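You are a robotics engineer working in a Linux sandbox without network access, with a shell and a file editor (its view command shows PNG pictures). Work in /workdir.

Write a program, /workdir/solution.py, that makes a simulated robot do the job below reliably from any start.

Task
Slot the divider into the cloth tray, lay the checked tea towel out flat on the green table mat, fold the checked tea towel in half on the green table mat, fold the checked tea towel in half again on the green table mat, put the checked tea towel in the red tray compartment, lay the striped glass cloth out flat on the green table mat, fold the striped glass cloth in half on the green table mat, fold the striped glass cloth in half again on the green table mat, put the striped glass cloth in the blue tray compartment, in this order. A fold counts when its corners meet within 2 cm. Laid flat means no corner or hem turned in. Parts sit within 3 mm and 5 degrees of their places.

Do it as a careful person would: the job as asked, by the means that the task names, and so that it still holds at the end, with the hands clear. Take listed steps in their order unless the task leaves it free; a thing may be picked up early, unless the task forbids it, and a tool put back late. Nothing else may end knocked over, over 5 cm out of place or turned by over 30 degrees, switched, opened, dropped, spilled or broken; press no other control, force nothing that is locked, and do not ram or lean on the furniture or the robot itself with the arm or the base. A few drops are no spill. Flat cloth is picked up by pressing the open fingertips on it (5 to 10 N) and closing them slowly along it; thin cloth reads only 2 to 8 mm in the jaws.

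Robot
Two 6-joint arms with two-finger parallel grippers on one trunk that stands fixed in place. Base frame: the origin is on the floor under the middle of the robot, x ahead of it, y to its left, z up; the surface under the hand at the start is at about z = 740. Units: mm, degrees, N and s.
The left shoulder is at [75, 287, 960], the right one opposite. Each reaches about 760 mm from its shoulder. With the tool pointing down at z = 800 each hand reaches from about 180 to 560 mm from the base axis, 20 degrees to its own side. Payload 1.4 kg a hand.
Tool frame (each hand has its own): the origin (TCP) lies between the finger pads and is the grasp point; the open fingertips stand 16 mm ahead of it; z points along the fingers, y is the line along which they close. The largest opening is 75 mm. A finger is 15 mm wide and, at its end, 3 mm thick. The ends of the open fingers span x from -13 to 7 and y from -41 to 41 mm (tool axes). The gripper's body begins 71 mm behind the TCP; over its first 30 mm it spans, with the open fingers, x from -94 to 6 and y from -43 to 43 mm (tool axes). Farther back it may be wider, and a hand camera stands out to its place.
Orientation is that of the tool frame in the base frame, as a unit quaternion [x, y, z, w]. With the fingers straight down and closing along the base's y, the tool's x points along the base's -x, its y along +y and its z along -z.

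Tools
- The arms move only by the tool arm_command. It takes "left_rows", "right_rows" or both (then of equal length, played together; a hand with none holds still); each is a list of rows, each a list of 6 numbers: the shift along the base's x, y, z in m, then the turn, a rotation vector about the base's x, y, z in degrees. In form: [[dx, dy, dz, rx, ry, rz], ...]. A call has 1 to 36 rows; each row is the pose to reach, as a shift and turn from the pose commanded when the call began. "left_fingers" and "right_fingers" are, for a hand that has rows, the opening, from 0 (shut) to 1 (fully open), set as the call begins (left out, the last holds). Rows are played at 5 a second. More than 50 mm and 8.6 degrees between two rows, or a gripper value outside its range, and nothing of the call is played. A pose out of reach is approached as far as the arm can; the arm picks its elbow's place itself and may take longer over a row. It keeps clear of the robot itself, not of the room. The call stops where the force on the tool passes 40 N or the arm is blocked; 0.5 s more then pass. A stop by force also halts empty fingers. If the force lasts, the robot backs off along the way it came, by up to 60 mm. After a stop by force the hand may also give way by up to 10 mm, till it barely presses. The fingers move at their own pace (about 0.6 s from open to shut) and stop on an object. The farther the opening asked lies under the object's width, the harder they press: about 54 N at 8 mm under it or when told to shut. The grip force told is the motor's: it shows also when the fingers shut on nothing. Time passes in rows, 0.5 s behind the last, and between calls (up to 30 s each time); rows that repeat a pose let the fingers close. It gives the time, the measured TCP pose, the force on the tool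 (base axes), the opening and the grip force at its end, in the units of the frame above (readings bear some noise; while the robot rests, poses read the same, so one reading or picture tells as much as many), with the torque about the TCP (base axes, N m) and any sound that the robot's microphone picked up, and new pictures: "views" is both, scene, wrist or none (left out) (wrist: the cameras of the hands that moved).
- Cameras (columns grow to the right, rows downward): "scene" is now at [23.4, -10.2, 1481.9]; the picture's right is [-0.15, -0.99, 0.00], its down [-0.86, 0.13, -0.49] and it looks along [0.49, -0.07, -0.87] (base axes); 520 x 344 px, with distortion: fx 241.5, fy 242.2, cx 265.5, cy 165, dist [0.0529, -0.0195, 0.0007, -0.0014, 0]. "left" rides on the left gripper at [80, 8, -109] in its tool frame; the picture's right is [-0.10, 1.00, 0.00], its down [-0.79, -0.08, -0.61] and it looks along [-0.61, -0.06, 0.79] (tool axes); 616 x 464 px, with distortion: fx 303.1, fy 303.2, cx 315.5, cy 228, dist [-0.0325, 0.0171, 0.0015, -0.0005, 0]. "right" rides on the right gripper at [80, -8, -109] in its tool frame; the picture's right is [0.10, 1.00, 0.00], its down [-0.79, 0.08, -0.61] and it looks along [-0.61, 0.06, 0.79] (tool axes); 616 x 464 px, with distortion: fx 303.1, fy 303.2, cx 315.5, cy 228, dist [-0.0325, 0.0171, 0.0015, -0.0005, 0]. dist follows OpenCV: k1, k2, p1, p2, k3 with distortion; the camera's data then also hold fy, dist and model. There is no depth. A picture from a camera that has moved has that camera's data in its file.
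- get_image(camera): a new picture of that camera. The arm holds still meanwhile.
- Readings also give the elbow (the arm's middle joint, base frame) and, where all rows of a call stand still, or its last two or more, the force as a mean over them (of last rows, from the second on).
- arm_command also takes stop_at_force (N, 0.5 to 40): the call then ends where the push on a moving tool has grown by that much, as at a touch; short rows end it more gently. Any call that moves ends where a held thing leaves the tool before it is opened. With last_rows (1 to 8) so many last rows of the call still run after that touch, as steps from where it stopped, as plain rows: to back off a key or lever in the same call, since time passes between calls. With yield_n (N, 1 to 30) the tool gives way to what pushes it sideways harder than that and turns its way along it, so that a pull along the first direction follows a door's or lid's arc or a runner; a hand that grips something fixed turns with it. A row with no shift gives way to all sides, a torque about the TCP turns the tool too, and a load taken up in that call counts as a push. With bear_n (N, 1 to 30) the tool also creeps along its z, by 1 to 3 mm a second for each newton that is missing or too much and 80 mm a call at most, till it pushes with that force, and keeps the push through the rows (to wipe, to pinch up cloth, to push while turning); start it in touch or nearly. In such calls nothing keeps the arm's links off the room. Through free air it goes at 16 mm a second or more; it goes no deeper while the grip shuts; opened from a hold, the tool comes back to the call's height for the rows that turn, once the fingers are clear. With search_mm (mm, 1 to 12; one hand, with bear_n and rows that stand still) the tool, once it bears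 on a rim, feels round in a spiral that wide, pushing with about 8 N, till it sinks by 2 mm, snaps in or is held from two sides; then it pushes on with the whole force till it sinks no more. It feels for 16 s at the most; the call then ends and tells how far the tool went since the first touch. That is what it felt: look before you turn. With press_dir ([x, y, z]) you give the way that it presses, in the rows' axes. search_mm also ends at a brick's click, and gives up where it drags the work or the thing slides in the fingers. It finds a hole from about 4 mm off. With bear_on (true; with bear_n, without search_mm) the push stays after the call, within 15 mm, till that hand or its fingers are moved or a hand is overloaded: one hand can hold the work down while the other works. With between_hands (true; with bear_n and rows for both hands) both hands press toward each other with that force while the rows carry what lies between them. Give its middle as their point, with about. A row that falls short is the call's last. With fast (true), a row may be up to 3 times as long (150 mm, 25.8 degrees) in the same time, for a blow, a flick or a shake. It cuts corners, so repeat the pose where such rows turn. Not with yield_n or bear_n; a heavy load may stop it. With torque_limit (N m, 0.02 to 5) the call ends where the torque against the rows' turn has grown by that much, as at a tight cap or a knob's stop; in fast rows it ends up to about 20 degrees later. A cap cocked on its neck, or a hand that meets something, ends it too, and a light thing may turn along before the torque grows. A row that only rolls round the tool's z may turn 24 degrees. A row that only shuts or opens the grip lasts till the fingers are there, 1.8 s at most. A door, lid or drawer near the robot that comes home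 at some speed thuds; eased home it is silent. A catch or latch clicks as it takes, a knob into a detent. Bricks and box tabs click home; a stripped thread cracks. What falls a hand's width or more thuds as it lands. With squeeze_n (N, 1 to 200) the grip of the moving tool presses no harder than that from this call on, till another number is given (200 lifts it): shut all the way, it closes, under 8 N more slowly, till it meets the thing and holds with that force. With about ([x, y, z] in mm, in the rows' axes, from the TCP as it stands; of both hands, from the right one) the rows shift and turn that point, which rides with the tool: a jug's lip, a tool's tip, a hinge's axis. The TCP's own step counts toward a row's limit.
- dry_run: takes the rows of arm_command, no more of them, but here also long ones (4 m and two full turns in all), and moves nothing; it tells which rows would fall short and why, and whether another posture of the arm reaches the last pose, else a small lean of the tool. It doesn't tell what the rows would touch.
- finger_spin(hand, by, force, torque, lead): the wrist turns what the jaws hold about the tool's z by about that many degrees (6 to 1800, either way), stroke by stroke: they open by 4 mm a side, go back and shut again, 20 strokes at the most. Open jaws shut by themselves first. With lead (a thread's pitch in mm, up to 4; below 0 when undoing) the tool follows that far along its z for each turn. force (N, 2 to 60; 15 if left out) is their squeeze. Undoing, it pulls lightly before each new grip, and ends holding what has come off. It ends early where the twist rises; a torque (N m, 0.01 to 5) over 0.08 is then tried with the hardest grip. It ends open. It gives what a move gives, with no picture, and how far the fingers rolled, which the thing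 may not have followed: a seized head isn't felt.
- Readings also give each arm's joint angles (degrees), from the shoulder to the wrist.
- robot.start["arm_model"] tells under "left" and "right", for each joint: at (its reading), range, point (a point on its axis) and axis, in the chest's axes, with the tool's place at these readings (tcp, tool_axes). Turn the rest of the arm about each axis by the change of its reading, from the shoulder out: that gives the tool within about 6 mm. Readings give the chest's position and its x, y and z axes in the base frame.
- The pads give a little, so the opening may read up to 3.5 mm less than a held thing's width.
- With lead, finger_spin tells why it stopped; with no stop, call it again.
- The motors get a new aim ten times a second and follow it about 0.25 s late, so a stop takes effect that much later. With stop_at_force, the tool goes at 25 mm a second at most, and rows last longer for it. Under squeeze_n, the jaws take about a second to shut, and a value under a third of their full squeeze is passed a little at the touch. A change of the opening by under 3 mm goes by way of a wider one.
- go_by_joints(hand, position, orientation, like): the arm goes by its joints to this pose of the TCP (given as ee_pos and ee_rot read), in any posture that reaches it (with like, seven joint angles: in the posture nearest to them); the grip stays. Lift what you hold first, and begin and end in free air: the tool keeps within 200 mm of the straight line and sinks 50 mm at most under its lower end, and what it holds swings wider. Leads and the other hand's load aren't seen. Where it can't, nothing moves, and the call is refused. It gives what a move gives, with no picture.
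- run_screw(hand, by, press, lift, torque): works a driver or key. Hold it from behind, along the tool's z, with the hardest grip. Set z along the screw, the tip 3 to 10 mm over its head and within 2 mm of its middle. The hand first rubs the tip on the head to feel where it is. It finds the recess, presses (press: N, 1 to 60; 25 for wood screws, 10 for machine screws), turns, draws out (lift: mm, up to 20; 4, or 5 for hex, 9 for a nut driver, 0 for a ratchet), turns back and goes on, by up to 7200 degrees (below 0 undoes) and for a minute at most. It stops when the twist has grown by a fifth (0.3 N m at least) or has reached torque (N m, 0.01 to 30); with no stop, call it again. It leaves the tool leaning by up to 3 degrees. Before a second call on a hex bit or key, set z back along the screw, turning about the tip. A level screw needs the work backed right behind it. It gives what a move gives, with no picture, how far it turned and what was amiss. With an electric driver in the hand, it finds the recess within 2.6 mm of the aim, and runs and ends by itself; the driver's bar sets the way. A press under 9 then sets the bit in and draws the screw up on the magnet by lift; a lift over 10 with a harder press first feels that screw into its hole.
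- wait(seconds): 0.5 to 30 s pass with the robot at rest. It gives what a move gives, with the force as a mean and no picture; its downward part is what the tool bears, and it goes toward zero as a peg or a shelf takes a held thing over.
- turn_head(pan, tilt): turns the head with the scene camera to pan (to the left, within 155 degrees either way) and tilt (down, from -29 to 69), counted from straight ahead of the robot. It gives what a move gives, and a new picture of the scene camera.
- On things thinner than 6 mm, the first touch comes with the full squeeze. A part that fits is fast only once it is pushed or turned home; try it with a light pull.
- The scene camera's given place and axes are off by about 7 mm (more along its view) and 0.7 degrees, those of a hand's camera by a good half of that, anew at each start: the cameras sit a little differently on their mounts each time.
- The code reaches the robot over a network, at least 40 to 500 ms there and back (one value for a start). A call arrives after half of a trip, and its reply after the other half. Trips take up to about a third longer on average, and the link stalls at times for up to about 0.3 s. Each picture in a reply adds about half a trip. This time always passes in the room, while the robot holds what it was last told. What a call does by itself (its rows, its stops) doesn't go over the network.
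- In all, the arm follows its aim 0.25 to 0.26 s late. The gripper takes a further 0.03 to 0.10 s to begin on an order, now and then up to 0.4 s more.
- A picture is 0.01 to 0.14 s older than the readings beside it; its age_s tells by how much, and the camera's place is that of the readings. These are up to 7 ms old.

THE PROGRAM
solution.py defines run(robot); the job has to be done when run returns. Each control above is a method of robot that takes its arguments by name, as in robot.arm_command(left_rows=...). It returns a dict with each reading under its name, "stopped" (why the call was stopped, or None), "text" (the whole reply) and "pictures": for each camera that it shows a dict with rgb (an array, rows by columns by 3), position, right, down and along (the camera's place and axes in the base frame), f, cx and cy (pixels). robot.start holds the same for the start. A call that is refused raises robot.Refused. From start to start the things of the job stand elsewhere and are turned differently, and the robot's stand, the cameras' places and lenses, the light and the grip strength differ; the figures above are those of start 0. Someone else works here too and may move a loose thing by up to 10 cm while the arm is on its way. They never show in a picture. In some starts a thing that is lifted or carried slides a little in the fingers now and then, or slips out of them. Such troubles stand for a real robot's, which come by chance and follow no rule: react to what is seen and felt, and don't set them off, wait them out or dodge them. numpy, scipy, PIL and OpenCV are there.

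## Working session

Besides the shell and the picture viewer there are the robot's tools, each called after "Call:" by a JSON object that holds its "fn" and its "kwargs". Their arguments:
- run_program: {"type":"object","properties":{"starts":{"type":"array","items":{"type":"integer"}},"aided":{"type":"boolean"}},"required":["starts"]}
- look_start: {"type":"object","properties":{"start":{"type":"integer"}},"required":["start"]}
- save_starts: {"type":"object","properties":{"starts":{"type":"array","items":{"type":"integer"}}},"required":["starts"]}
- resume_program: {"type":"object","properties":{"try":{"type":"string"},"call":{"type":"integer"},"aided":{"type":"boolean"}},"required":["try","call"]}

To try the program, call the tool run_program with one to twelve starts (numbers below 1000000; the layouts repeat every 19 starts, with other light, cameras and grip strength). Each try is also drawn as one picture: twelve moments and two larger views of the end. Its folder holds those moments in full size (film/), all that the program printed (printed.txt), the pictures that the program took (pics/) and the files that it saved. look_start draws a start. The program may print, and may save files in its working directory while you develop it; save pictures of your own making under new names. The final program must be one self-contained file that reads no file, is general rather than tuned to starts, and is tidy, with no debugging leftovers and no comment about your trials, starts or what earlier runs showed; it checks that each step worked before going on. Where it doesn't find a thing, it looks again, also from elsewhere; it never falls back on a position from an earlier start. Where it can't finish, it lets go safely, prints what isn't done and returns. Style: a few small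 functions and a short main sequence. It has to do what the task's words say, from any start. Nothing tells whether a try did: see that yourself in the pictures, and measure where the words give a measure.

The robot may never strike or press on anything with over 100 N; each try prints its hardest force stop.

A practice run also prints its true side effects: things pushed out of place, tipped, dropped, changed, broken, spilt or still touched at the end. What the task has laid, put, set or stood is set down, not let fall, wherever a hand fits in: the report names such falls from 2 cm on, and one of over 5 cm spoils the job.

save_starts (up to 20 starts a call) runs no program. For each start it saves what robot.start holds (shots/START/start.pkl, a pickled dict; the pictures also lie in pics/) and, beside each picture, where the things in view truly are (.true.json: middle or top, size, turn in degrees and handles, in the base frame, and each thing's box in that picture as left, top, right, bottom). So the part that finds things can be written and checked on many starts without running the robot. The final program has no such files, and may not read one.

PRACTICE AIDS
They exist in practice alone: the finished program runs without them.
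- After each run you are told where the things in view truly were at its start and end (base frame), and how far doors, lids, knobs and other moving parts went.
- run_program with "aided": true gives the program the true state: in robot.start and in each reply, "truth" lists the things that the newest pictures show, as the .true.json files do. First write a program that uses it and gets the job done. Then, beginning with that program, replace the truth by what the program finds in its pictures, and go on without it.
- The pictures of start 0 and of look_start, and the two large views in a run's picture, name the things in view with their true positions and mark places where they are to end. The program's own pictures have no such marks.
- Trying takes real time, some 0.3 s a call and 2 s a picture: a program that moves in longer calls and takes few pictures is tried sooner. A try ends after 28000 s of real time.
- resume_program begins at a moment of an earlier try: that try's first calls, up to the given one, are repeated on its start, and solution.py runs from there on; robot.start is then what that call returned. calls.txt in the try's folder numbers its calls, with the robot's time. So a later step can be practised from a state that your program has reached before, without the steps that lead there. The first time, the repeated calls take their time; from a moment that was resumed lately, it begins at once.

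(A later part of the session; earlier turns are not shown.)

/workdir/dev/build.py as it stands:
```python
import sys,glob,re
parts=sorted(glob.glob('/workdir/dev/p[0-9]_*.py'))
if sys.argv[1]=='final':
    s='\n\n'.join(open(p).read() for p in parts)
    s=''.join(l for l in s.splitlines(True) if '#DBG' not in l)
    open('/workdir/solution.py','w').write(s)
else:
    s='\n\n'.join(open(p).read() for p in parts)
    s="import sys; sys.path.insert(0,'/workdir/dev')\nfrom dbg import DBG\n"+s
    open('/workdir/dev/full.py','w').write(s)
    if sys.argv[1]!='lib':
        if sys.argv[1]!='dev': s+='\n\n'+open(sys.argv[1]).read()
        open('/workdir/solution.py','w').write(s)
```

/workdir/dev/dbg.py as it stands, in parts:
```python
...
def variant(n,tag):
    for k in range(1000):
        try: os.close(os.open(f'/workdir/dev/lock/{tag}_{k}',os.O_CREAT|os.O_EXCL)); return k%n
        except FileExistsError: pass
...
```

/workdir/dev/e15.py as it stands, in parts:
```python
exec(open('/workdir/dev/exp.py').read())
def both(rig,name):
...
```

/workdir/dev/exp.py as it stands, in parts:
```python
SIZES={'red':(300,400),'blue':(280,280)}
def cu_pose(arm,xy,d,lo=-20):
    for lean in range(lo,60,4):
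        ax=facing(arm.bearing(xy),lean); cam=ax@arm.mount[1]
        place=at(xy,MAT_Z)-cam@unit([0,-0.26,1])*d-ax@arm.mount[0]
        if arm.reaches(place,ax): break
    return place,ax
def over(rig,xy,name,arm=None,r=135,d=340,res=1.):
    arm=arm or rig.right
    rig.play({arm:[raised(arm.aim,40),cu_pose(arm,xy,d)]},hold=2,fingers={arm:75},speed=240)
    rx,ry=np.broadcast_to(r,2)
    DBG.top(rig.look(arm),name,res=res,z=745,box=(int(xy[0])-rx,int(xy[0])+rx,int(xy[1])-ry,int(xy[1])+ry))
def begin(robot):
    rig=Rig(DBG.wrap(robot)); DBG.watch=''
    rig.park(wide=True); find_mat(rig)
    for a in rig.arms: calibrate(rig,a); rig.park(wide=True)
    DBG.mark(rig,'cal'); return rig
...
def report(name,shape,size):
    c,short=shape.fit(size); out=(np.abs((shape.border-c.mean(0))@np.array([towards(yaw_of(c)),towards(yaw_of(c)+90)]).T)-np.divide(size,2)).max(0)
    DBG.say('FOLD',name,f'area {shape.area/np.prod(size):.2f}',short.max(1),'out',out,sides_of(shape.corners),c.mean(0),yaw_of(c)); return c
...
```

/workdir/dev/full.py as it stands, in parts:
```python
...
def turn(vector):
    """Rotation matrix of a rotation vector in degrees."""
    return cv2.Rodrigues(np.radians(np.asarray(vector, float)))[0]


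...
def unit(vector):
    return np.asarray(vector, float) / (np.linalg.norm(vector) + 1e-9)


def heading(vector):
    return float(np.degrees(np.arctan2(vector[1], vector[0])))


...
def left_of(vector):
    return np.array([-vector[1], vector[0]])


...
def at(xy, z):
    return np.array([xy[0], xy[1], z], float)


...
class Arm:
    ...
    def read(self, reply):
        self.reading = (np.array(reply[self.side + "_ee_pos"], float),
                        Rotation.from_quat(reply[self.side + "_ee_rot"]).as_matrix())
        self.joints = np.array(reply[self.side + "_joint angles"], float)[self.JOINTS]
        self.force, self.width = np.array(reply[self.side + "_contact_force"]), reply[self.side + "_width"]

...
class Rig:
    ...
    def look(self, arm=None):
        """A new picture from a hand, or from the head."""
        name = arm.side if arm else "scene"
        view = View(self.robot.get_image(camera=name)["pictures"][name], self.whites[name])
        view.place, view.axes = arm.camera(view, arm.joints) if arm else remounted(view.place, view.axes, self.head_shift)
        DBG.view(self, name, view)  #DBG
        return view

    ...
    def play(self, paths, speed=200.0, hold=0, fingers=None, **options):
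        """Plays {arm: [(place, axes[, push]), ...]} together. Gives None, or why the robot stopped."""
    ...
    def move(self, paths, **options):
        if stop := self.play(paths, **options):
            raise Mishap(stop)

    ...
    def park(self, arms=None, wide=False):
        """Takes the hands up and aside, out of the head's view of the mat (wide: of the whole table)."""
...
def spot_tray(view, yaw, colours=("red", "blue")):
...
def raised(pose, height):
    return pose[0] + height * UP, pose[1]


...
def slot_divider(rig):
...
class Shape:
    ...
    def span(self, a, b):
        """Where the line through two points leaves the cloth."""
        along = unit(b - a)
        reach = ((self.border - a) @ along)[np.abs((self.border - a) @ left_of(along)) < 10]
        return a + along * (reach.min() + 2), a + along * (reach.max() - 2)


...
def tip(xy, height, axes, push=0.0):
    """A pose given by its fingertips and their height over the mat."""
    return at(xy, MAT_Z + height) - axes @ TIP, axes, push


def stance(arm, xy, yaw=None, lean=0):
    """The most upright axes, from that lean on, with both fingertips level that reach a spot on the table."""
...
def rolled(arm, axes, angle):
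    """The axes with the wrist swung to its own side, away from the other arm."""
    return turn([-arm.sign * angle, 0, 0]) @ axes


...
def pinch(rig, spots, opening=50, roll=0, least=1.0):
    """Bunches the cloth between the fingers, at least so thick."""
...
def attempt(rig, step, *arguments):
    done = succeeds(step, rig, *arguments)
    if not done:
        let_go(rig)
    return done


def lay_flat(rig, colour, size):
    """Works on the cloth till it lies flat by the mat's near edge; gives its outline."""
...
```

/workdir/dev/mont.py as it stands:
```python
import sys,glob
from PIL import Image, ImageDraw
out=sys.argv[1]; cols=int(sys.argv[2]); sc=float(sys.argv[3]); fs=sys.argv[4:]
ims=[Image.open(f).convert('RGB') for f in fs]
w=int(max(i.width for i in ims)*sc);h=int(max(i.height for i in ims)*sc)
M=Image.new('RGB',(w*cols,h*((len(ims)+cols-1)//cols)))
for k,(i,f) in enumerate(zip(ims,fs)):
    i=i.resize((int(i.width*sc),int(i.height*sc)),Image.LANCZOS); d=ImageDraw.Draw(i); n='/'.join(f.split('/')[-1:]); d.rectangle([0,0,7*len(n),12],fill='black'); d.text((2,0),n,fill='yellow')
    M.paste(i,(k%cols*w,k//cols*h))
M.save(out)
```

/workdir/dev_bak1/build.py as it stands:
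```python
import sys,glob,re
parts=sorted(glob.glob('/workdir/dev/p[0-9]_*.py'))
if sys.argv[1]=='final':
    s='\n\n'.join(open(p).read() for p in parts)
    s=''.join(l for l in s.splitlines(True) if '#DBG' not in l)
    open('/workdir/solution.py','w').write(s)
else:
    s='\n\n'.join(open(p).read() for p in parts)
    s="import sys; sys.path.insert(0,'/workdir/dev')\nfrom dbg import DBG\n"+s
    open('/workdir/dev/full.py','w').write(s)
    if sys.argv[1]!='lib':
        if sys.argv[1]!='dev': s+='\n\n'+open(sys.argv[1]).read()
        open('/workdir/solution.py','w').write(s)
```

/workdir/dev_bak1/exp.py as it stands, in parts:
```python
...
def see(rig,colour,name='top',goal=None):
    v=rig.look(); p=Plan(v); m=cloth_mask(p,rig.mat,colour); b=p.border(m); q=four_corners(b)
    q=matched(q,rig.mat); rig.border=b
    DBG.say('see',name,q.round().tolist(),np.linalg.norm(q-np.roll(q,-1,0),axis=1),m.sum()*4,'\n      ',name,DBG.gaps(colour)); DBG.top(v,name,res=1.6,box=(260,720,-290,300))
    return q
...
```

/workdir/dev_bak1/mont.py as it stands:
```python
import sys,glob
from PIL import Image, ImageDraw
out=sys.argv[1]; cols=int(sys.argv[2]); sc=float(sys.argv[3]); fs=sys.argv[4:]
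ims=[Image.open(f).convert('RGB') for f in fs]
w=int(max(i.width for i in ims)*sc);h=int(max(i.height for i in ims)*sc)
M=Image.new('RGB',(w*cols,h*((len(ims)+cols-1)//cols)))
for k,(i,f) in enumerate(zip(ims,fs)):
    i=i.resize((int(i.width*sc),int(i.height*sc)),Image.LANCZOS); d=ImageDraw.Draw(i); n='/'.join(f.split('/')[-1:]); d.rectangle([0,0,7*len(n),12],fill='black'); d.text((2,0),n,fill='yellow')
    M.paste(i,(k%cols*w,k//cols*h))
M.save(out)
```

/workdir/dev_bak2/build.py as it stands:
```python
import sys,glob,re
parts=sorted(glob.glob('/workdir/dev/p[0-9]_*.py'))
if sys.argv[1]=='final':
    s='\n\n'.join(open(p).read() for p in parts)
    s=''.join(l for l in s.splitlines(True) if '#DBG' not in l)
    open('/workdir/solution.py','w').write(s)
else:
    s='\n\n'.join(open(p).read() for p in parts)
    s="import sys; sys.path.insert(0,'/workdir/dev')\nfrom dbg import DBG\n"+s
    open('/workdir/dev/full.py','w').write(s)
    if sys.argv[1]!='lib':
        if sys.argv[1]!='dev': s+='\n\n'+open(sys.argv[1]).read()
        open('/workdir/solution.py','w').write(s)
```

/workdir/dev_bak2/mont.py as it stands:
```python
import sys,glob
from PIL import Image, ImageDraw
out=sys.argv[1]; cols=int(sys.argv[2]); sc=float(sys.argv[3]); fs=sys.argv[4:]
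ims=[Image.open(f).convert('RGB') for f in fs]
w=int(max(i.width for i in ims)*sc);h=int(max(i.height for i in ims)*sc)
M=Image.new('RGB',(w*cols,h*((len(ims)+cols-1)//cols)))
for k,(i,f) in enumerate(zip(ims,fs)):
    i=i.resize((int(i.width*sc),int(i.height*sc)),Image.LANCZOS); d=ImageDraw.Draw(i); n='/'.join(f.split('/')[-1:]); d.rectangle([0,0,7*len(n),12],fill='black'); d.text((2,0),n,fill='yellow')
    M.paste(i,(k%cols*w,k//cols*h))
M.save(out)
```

View /workdir/v.png

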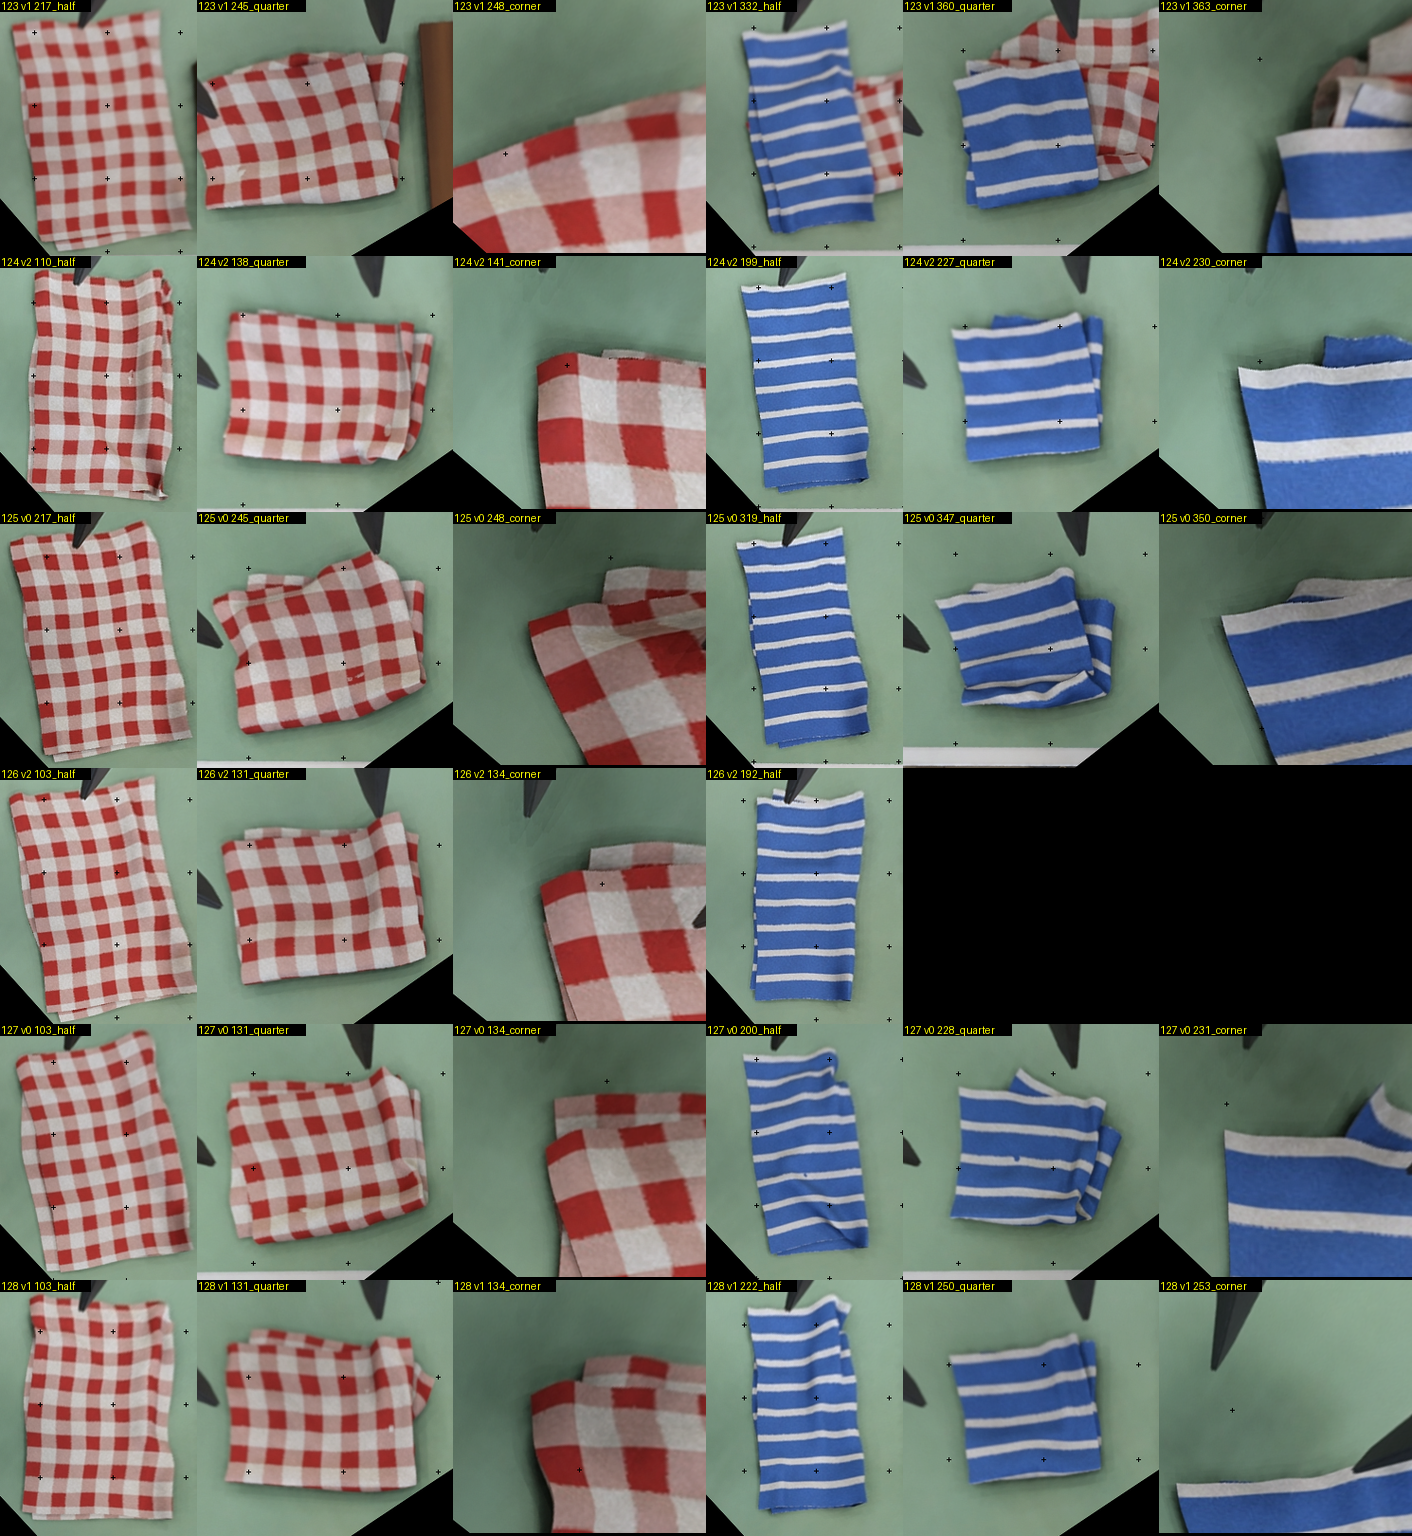

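```bash
cd /workdir; python3 dev/mont.py v.png 1 1.0 $(ls runs/039_start126/x_*b_*.png | head -4)
```

```text
(no output)
```

View /workdir/v.png

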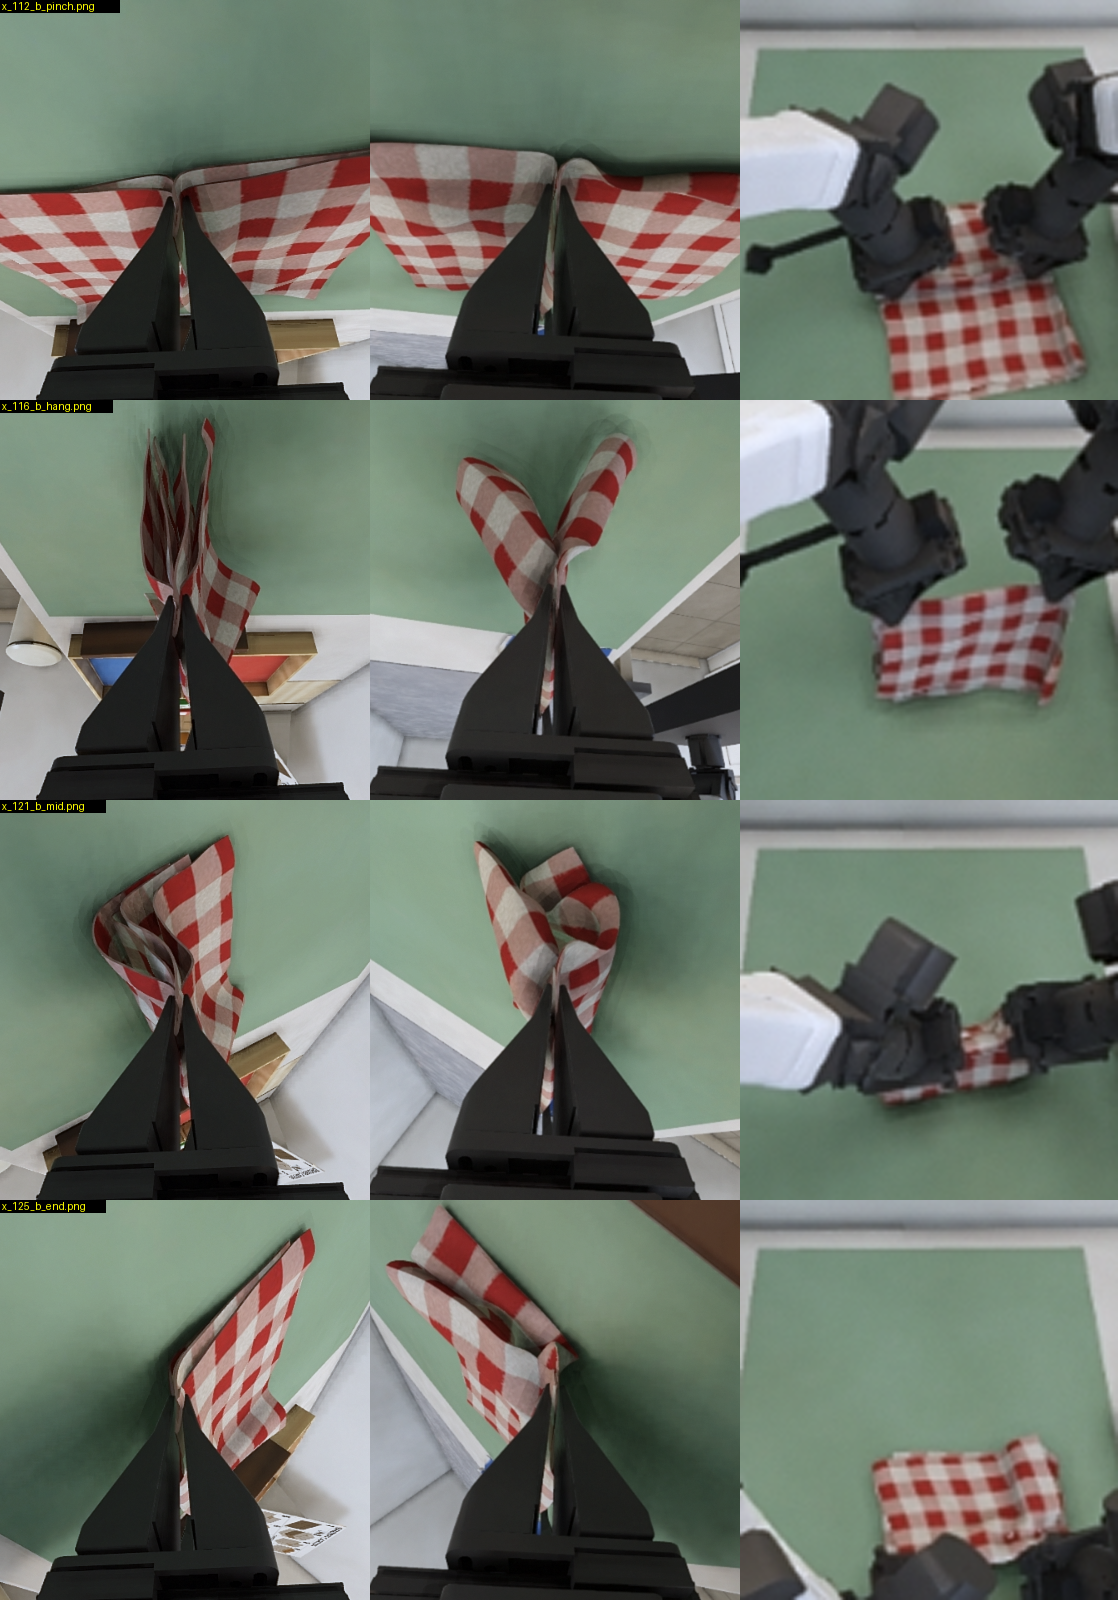

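```bash
cd /workdir; python3 dev/mont.py v.png 2 0.62 $(ls runs/039_start126/x_*b_*.png | tail -4) $(ls runs/039_start128/x_*b_*.png | tail -4); tail -32 runs/039_start126/log.txt | cut -c1-180; python3 dev/rows.py 039 'top' 0.5 123,125; cp v.png v1.png;  python3 dev/mont.py v.png 2 0.62 $(ls runs/039_start126/x_*b_*.png | tail -4) $(ls runs/039_start128/x_*b_*.png | tail -4); python3 dev/mont.py v1.png 8 0.5 $(ls runs/039_start123/x_*top.png | head -12)  $(ls runs/039_start125/x_*top.png | head -12)
```

```text
[188 362s]   . sweep_off |r [ 560.5 -166.7  802.6] e[-1.4 -0.5 -4.2] Fz-0 w16.1 t23.9 |l [ 332.  -135.4  804.1] e[-0.8  2.2 -3.7] Fz0 w15.7 t-14.4 
[189 365s]   . see.park |l [322.6 354.9 960.8] e[-1.5 -1.2  0.8] Fz-0 w15.7 t-0.1 |r [ 324.9 -356.3  960.8] e[ 0.8 -0.2  0.8] Fz0 w16.1 t0.3 
[190 365s] FOLD half area 1.06 [2.7 4.3 6.7 6.7] out [10.6  5. ] [144.5 273.7 129.  292.1] [470.1 -84.4] -2.23
[191 369s]   . over |l [370.4  16.6 992.2] e[-2.4 -1.1 -1.1] Fz-2 w74.7 t-0.2 
[193 371s]   . run.park |l [325.5 354.2 960.7] e[ 1.4 -1.9  0.7] Fz-0 w74.7 t-0.1 |r [ 324.8 -356.3  960.7] e[ 0.7 -0.2  0.7] Fz0 w16.1 t0.3 
[194 376s]   . touch |l [469.1 -26.  784.7] e[1.8 1.3 1.8] Fz2 w71.7 t0.2 |r [ 472.6 -143.9  786.2] e[ 1.1 -1.2  3.3] Fz1 w71.9 t-0.2 
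[195 377s]   . touch |l [468.2 -28.2 769.8] e[ 0.9 -0.9  3.9] Fz0 w71.7 t0.2 |r [ 472.4 -143.6  769.6] e[ 0.9 -0.9  3.6] Fz0 w71.9 t-0.2 
[196 379s]   . touch |l [463.1 -22.3 757.8] e[-3.3  4.1 -2.1] Fz9 w71.7 t-0.8 |r [ 468.1 -146.1  758.8] e[-2.5 -4.3 -1.1] Fz10 w71.8 t0.3 
[197 386s]   . fold2.grip |l [461.9 -24.3 758. ] e[-4.6  2.1 -1.9] Fz10 w8.4 t-0.9 |r [ 470.4 -144.5  758.6] e[-0.2 -2.7 -1.4] Fz10 w5.7 t-0.1 
[198 387s]   . fold2.grip |l [461.9 -24.3 758. ] e[-4.6  2.1 -1.9] Fz11 w8.4 t-0.9 |r [ 470.1 -144.6  758.6] e[-0.5 -2.8 -1.4] Fz10 w3.6 t-0.0 
[202 392s]   . fold2 |l [466.3 -23.6 888.5] e[-0.8 -3.2 -3.4] Fz-1 w3.7 t-0.2 |r [ 470.8 -147.7  888.2] e[-1.   2.  -3.8] Fz-1 w3.6 t0.2 
[206 394s]   . fold2 |l [531.2 -20.3 888. ] e[-3.5 -2.4 -2.7] Fz-1 w3.7 t20.7 |r [ 535.6 -143.6  887.6] e[-3.8  3.7 -3. ] Fz-0 w3.6 t-20.4 
[207 396s]   . fold2 |l [462.6 -23.3 818.1] e[-2.9 -2.9 -2.3] Fz-1 w3.7 t26.2 |r [ 466.6 -146.   818.6] e[-3.5  3.8 -1.8] Fz-1 w3.6 t-25.8 
[211 399s]   . fold2 |l [380.3 -33.3 764.6] e[ 0.8 -2.8  2.7] Fz0 w3.7 t40.5 |r [ 385.5 -145.5  764.1] e[1.9 0.4 2.1] Fz1 w3.6 t-40.8 
[215 401s]   . sweep_off.grip |l [379.7 -32.6 764.3] e[ 0.3 -2.   2.3] Fz1 w16.1 t40.6 |r [ 383.8 -146.5  762.9] e[ 0.2 -0.6  0.9] Fz-1 w15.2 t-40.6 
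[216 403s]   . sweep_off |l [339.3 -32.8 806. ] e[-0.2 -0.8 -0.9] Fz-2 w16.1 t40.6 |r [ 344.4 -148.1  806.5] e[ 0.8 -0.7 -0.5] Fz-4 w15.2 t-40.6 
[217 408s]   . see.park |l [322.7 355.8 960.2] e[-1.4 -0.3  0.2] Fz-2 w16.1 t0.0 |r [ 323.9 -356.1  959.5] e[-0.2  0.  -0.5] Fz-0 w15.2 t0.1 
[219 411s]   . search.park |l [214.  519.7 960.4] e[-0.9 -1.5  0.4] Fz-1 w16.1 t0.1 |r [ 215.8 -520.5  960.9] e[0.9 0.7 0.9] Fz-1 w15.2 t-0.2 
[221 412s]   . search.park |l [214.1 519.7 960.4] e[-0.8 -1.5  0.4] Fz-1 w16.1 t0.1 |r [ 215.8 -520.5  960.9] e[0.9 0.7 0.9] Fz-1 w15.2 t-0.2 
[222 415s]   . search |l [ 249.8  251.3 1026.9] e[-0.2  1.3 -3.1] Fz-2 w16.1 t-3.1 
[224 418s]   . search |l [ 329.8  101.5 1030.1] e[-0.2  1.5  0.1] Fz-1 w16.1 t-6.9 
[226 421s]   . search |l [ 249.4  399.3 1029.6] e[-0.6 -0.7 -0.4] Fz-2 w16.1 t3.5 
[227 421s] CRASH Traceback (most recent call last):
  File "<string>", line 20, in g
  File "solution.py", line 1102, in run
    shape=see(rig,colour); q=report('quarter',shape,size); over(rig,q.mean(0),'quarter'); rig.park(); corner_cu(rig,inset(q,1,15),'corner')
  File "solution.py", line 1027, in see
    return search(rig, finder, colour + " cloth", rig.left)
  File "solution.py", line 535, in search
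    raise Trouble(f"the {name} is not to be seen")
<run_path>.Trouble: the blue cloth is not to be seen

(4462, 306)
```

View /workdir/v.png

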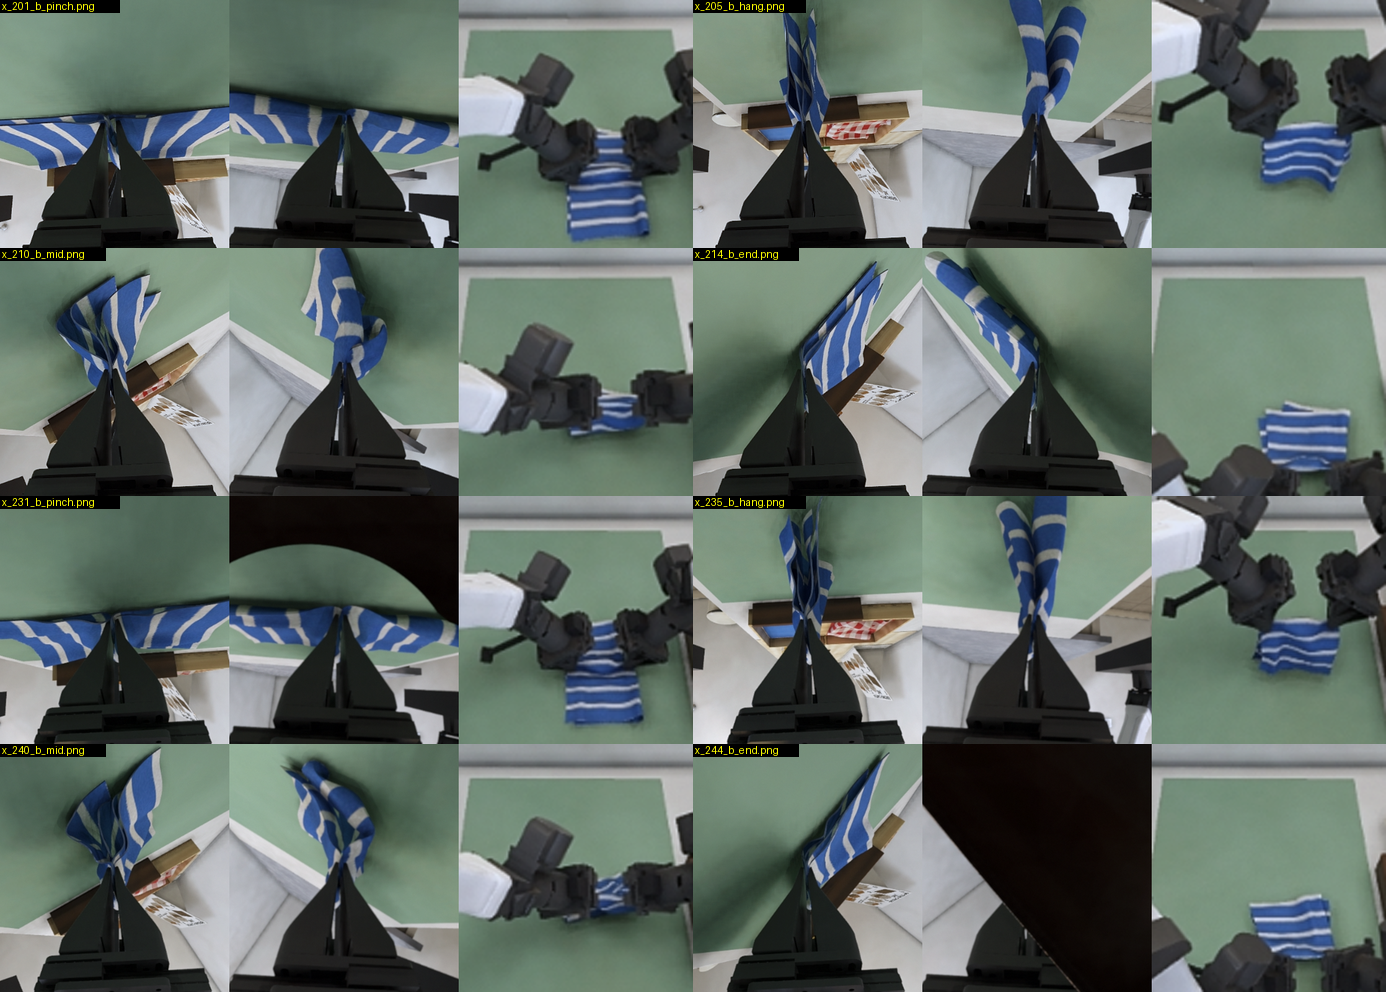

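View /workdir/v1.png

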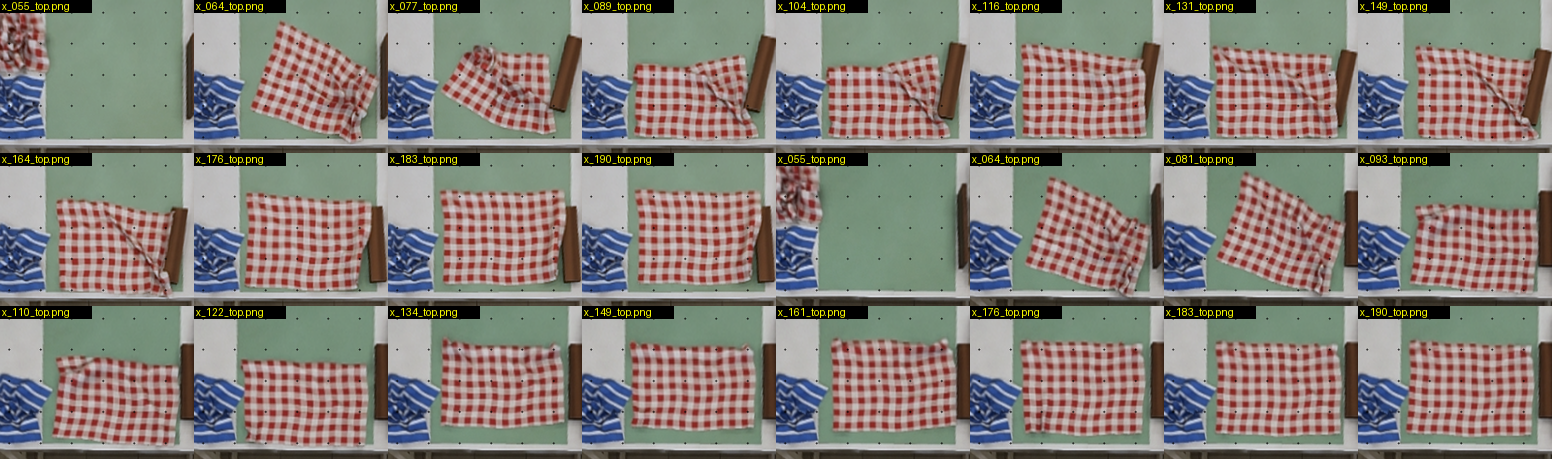

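```bash
cd /workdir; cat >> dev/exp.py <<'E'
def both(rig,name):
    DBG.img(name,np.hstack([rig.look(a).rgb[0:400,130:500] for a in rig.arms]))
def tilted(axes,lay,a): return turn(a*np.r_[left_of(lay),0])@axes
def corner_cu(rig,xy,name):
    L=rig.left; rig.play({L:[raised(L.aim,40),cu_pose(L,xy,200,10)]},hold=2,fingers={L:75},speed=240)
    DBG.top(rig.look(L),name,res=.45,z=744,box=(int(xy[0])-60,int(xy[0])+60,int(xy[1])-60,int(xy[1])+60))
E
cat > dev/e16.py <<'E'
exec(open('/workdir/dev/exp.py').read())
def off(rig,arms,lay,mode):
    base={a:a.aim for a in arms}
    def go(steps,**k): rig.move({a:[(p+at(d*lay,z),ax) for d,z in steps] for a,(p,ax) in base.items()},**k)
    if mode==0:
        go([(6,0)],speed=30,hold=1,fingers=dict.fromkeys(arms,18)); go([(36,22)],speed=60); go([(42,60)],speed=100,fingers=dict.fromkeys(arms,45))
    else:
        go([(18,2)],speed=45,hold=1,fingers=dict.fromkeys(arms,40)); go([(30,25),(36,60)],speed=60)
def fold1(rig,shape,size,V):
    left,right,corners=rig.left,rig.right,shape.corners
    near,far=shape.span(corners[2:].mean(0),corners[:2].mean(0)); along=unit(far-near); near,far=near+24*along,far-24*along
    spots={right:(far,stance(right,far,heading(along),30)),left:(near,stance(left,near,heading(along),24))}
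    pinch(rig,{right:spots[right]},44)
    rig.move({right:[tip(far,5,spots[right][1]),tip(far,8,rolled(right,spots[right][1],30))]})
    pinch(rig,{left:spots[left]},44,roll=10)
    drop=size[1]/2-14; lay=-left_of(along); back=-.5*drop; middle=(near+far)/2
    def carry(*steps,**k): rig.move({h:[tip(xy+ah*lay+s*unit(xy-middle),z,rolled(h,ax,{left:rl,right:rr}[h])) for ah,z,s,rl,rr in steps] for h,(xy,ax) in spots.items()},**k)
    carry((0,25,0,15,25),(0,50,2,15,25),(0,drop+22,2,15,25),(back-18,drop+22,2,15,25),speed=100,hold=3)
    carry((back+12,drop-10,2,15,25),(back+.78*drop,.25*drop,2,10,30),(back+drop+2,12,2,3,40),(back+drop+12,8,0,0,40),speed=80,hold=1)
    off(rig,list(spots),lay,V)
def fold2(rig,shape,size,V):
    L,R=rig.arms
    ends=shape.span(shape.corners[1:3].mean(0),shape.corners[[0,3]].mean(0)); along=unit(ends[1]-ends[0]); lay=-left_of(along)
    depth,lean=(24,24) if size[1]>180 else (18,38)
    spots={arm:(xy:=end+arm.sign*depth*along,stance(arm,xy,heading(arm.sign*along),lean)) for arm,end in zip(rig.arms,ends)}
    H=size[0]/2-36; end=np.mean(ends,0)[0]-370; sp=4
    pinch(rig,spots,72,least=2.5)
    def carry(*steps,up=0,**k): rig.move({h:[tip(xy+ah*lay-h.sign*s*along,z+(up if h is R else 0),tilted(ax,lay,t)) for ah,z,s,t in steps] for h,(xy,ax) in spots.items()},**k)
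    a=end-H-15; T=45 if V==1 else 30; up=15 if V==2 else 0
    carry((0,25,0,0),(0,50,sp,0),(0,H+25,sp,10),(a-110,H+25,sp,T),speed=100,hold=2)
    if V==1: carry((a-105,H+8,sp,T),(a-80,H-12,sp,T),(a,H-16,sp,T),speed=70,hold=1)
    else: carry((a-110,H+5,sp,T),(a,H-20,sp,T),speed=70,hold=1,up=up)
    both(rig,'b_run')
    carry((a+.4*H,.6*H,sp,(T+45)/2),(a+.8*H,.28*H,sp,45),(end-8,12,sp,45),(end,9,0,45),speed=70,hold=1)
    off(rig,list(spots),lay,0)
@guarded
def run(robot):
    V=DBG.variant(6,'l'); rig=begin(robot); L,R=rig.arms; DBG.say('VARIANT',V)
    slot_divider(rig)
    for n,colour in enumerate(('red','blue')):
        size=SIZES[colour]
        shape=lay_flat(rig,colour,size)
        attempt(rig,fold1,shape,size,(V+n)%2); size=size[0],size[1]/2
        shape=see(rig,colour); q=report('half',shape,size); over(rig,q.mean(0),'half',L,(175,135),420,1.3)
        rig.park()
        attempt(rig,fold2,shape,size,V//2); size=size[0]/2,size[1]
        shape=see(rig,colour); q=report('quarter',shape,size); over(rig,q.mean(0),'quarter')
        rig.park(wide=True); tray=spot_tray(rig.look(),0,('red','blue')[n:])
        attempt(rig,put,shape.corners,tray,colour,'EA'[n])
    rig.park(wide=True)
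E
python3 dev/build.py dev/e16.py
```

```text
(no output)
```

Call:
{"fn": "run_program", "kwargs": {"starts": [129,130,131,132,133,134]}}

```text
start 129: the program ran to its end; ended at 556 s after 240 calls; force stops 0; side effects: none; picture: runs/040_start129/film.png
truly, at the start (base frame, mm): cloth tray middle [518.0, -425.0, 760.0], turned -89.0 degrees; tray divider middle [455.0, -270.0, 766.0], turned 1.0 degrees; checked tea towel middle [607.0, 301.0, 754.0]; green table mat top [575.0, -30.0, 741.0], turned -90.0 degrees; red tray compartment top [616.0, -423.0, 746.0], turned -89.0 degrees; striped glass cloth middle [398.0, 305.0, 750.0]; blue tray compartment top [420.0, -427.0, 746.0], turned -89.0 degrees; lemon curd jar middle [385.0, -660.0, 766.0], turned -90.0 degrees; plum jam jar middle [375.0, -755.0, 766.0], turned -90.0 degrees; shortbread box middle [505.0, -660.0, 756.0], turned 3.0 degrees; fudge box middle [490.0, -750.0, 755.0], turned -4.0 degrees
truly, at the end (base frame, mm): cloth tray middle [518.0, -425.0, 760.0], turned -89.0 degrees; tray divider middle [518.0, -425.0, 772.0], turned -89.0 degrees; checked tea towel middle [615.0, -422.0, 753.0]; green table mat top [575.0, -30.0, 741.0], turned -90.0 degrees; red tray compartment top [616.0, -423.0, 746.0], turned -89.0 degrees; striped glass cloth middle [412.0, -422.0, 753.0]; blue tray compartment top [420.0, -427.0, 746.0], turned -89.0 degrees; lemon curd jar middle [385.0, -660.0, 766.0], turned -90.0 degrees; plum jam jar middle [375.0, -755.0, 766.0], turned -90.0 degrees; shortbread box middle [505.0, -660.0, 756.0], turned 3.0 degrees; fudge box middle [490.0, -750.0, 755.0], turned -4.0 degrees
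truly, parts that move: brown carton left top flap turns from 90 (shut) to 0 (open) degrees: 0 at the start, 0 to 0 on the way, 0 at the end; brown carton left wall turns from 90 (shut) to 0 (open) degrees: 2 at the start, 2 to 2 on the way, 2 at the end; brown carton front top flap turns from 90 (shut) to 0 (open) degrees: 0 at the start, 0 to 0 on the way, 0 at the end

start 130: the program ran to its end; ended at 642 s after 309 calls; force stops 0; side effects: none; picture: runs/040_start130/film.png
truly, at the start (base frame, mm): cloth tray middle [505.0, -430.0, 760.0], turned -90.0 degrees; tray divider middle [450.0, -275.0, 766.0], turned 1.0 degrees; checked tea towel middle [607.0, 301.0, 754.0]; green table mat top [575.0, -30.0, 741.0], turned -90.0 degrees; red tray compartment top [603.0, -430.0, 746.0], turned -90.0 degrees; striped glass cloth middle [398.0, 305.0, 750.0]; blue tray compartment top [407.0, -430.0, 746.0], turned -90.0 degrees; lemon curd jar middle [385.0, -660.0, 766.0], turned -90.0 degrees; plum jam jar middle [375.0, -755.0, 766.0], turned -90.0 degrees; shortbread box middle [505.0, -660.0, 756.0], turned 3.0 degrees; fudge box middle [490.0, -750.0, 755.0], turned -4.0 degrees
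truly, at the end (base frame, mm): cloth tray middle [505.0, -430.0, 760.0], turned -90.0 degrees; tray divider middle [505.0, -429.0, 772.0], turned -90.0 degrees; checked tea towel middle [609.0, -425.0, 757.0]; green table mat top [575.0, -30.0, 741.0], turned -90.0 degrees; striped glass cloth middle [463.0, -28.0, 745.0]
truly, parts that move: brown carton left top flap turns from 90 (shut) to 0 (open) degrees: 0 at the start, 0 to 0 on the way, 0 at the end; brown carton left wall turns from 90 (shut) to 0 (open) degrees: 2 at the start, 2 to 2 on the way, 2 at the end
hang: the fingers catch too little cloth

start 131: the program ran to its end; ended at 596 s after 266 calls; force stops 0; side effects: none; picture: runs/040_start131/film.png
truly, at the start (base frame, mm): cloth tray middle [505.0, -430.0, 760.0], turned -90.0 degrees; tray divider middle [423.0, -267.0, 766.0], turned -1.0 degrees; checked tea towel middle [607.0, 301.0, 754.0]; green table mat top [575.0, -30.0, 741.0], turned -90.0 degrees; red tray compartment top [603.0, -430.0, 746.0], turned -90.0 degrees; striped glass cloth middle [398.0, 305.0, 750.0]; blue tray compartment top [407.0, -430.0, 746.0], turned -90.0 degrees; lemon curd jar middle [385.0, -660.0, 766.0], turned -90.0 degrees; plum jam jar middle [375.0, -755.0, 766.0], turned -90.0 degrees; shortbread box middle [505.0, -660.0, 756.0], turned 3.0 degrees; fudge box middle [490.0, -750.0, 755.0], turned -4.0 degrees
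truly, at the end (base frame, mm): cloth tray middle [505.0, -430.0, 760.0], turned -90.0 degrees; tray divider middle [505.0, -429.0, 772.0], turned -90.0 degrees; checked tea towel middle [602.0, -436.0, 757.0]; green table mat top [575.0, -30.0, 741.0], turned -90.0 degrees; red tray compartment top [603.0, -430.0, 746.0], turned -90.0 degrees; striped glass cloth middle [404.0, -426.0, 751.0]; blue tray compartment top [407.0, -430.0, 746.0], turned -90.0 degrees; lemon curd jar middle [385.0, -660.0, 766.0], turned -90.0 degrees; plum jam jar middle [375.0, -755.0, 766.0], turned -90.0 degrees; shortbread box middle [505.0, -660.0, 756.0], turned 3.0 degrees; fudge box middle [490.0, -750.0, 755.0], turned -4.0 degrees
truly, parts that move: brown carton left top flap turns from 90 (shut) to 0 (open) degrees: 0 at the start, 0 to 0 on the way, 0 at the end; brown carton left wall turns from 90 (shut) to 0 (open) degrees: 2 at the start, 2 to 2 on the way, 2 at the end

start 132: the program ran to its end; ended at 606 s after 296 calls; force stops 0; side effects: striped cloth is still touched; picture: runs/040_start132/film.png
truly, at the start (base frame, mm): cloth tray middle [505.0, -430.0, 760.0], turned -90.0 degrees; tray divider middle [538.0, -266.0, 766.0], turned -1.0 degrees; checked tea towel middle [607.0, 301.0, 754.0]; green table mat top [575.0, -30.0, 741.0], turned -90.0 degrees; red tray compartment top [603.0, -430.0, 746.0], turned -90.0 degrees; striped glass cloth middle [398.0, 305.0, 750.0]; blue tray compartment top [407.0, -430.0, 746.0], turned -90.0 degrees; lemon curd jar middle [385.0, -660.0, 766.0], turned -90.0 degrees; plum jam jar middle [375.0, -755.0, 766.0], turned -90.0 degrees; shortbread box middle [505.0, -660.0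, 756.0], turned 3.0 degrees; fudge box middle [490.0, -750.0, 755.0], turned -4.0 degrees
truly, at the end (base frame, mm): cloth tray middle [505.0, -430.0, 760.0], turned -90.0 degrees; tray divider middle [505.0, -429.0, 772.0], turned -90.0 degrees; checked tea towel middle [517.0, -126.0, 754.0]; green table mat top [575.0, -30.0, 741.0], turned -90.0 degrees; red tray compartment top [603.0, -430.0, 746.0], turned -90.0 degrees; striped glass cloth middle [419.0, 74.0, 747.0]; blue tray compartment top [407.0, -430.0, 746.0], turned -90.0 degrees
fold1: the fingers catch too little cloth
fold2: the fingers catch too little cloth
put: the fingers catch too little cloth
hang: the fingers catch too little cloth
hang: out of reach
hang: a spot on the cloth is out of reach
hang: out of reach
hang: a spot on the cloth is out of reach
hang: out of reach
hang: a spot on the cloth is out of reach
hang: out of reach

start 133: the program ran to its end; ended at 506 s after 257 calls; force stops 0; side effects: none; picture: runs/040_start133/film.png
truly, at the start (base frame, mm): cloth tray middle [504.0, -421.0, 760.0], turned -90.0 degrees; tray divider middle [436.0, -261.0, 766.0], turned 0.0 degrees; checked tea towel middle [607.0, 301.0, 754.0]; green table mat top [575.0, -30.0, 741.0], turned -90.0 degrees; red tray compartment top [602.0, -421.0, 746.0], turned -90.0 degrees; striped glass cloth middle [398.0, 305.0, 750.0]; blue tray compartment top [406.0, -421.0, 746.0], turned -90.0 degrees
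truly, at the end (base frame, mm): cloth tray middle [504.0, -421.0, 760.0], turned -90.0 degrees; tray divider middle [504.0, -420.0, 772.0], turned -90.0 degrees; checked tea towel middle [604.0, -418.0, 757.0]; green table mat top [575.0, -30.0, 741.0], turned -90.0 degrees; red tray compartment top [602.0, -421.0, 746.0], turned -90.0 degrees; striped glass cloth middle [404.0, -420.0, 754.0]; blue tray compartment top [406.0, -421.0, 746.0], turned -90.0 degrees; lemon curd jar middle [385.0, -660.0, 766.0], turned -90.0 degrees; plum jam jar middle [375.0, -755.0, 766.0], turned -90.0 degrees; shortbread box middle [505.0, -660.0, 756.0], turned 3.0 degrees; fudge box middle [490.0, -750.0, 755.0], turned -4.0 degrees
truly, parts that move: brown carton left top flap turns from 90 (shut) to 0 (open) degrees: 0 at the start, 0 to 0 on the way, 0 at the end; brown carton left wall turns from 90 (shut) to 0 (open) degrees: 2 at the start, 2 to 2 on the way, 2 at the end; brown carton front top flap turns from 90 (shut) to 0 (open) degrees: 0 at the start, 0 to 0 on the way, 0 at the end

start 134: the program ran to its end; ended at 537 s after 267 calls; force stops 0; side effects: none; picture: runs/040_start134/film.png
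truly, at the start (base frame, mm): cloth tray middle [502.0, -422.0, 760.0], turned -91.0 degrees; tray divider middle [465.0, -266.0, 766.0], turned -3.0 degrees; checked tea towel middle [607.0, 301.0, 754.0]; green table mat top [575.0, -30.0, 741.0], turned -90.0 degrees; red tray compartment top [600.0, -423.0, 746.0], turned -91.0 degrees; striped glass cloth middle [398.0, 305.0, 750.0]; blue tray compartment top [404.0, -420.0, 746.0], turned -91.0 degrees; lemon curd jar middle [385.0, -660.0, 766.0], turned -90.0 degrees; plum jam jar middle [375.0, -755.0, 766.0], turned -90.0 degrees; shortbread box middle [505.0, -660.0, 756.0], turned 3.0 degrees; fudge box middle [490.0, -750.0, 755.0], turned -4.0 degrees
truly, at the end (base frame, mm): cloth tray middle [502.0, -422.0, 760.0], turned -91.0 degrees; tray divider middle [502.0, -422.0, 772.0], turned -91.0 degrees; checked tea towel middle [596.0, -417.0, 756.0]; green table mat top [575.0, -30.0, 741.0], turned -90.0 degrees; red tray compartment top [600.0, -423.0, 746.0], turned -91.0 degrees; striped glass cloth middle [465.0, -42.0, 743.0]
truly, parts that move: brown carton left top flap turns from 90 (shut) to 0 (open) degrees: 0 at the start, 0 to 0 on the way, 0 at the end; brown carton left wall turns from 90 (shut) to 0 (open) degrees: 2 at the start, 2 to 2 on the way, 2 at the end
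```

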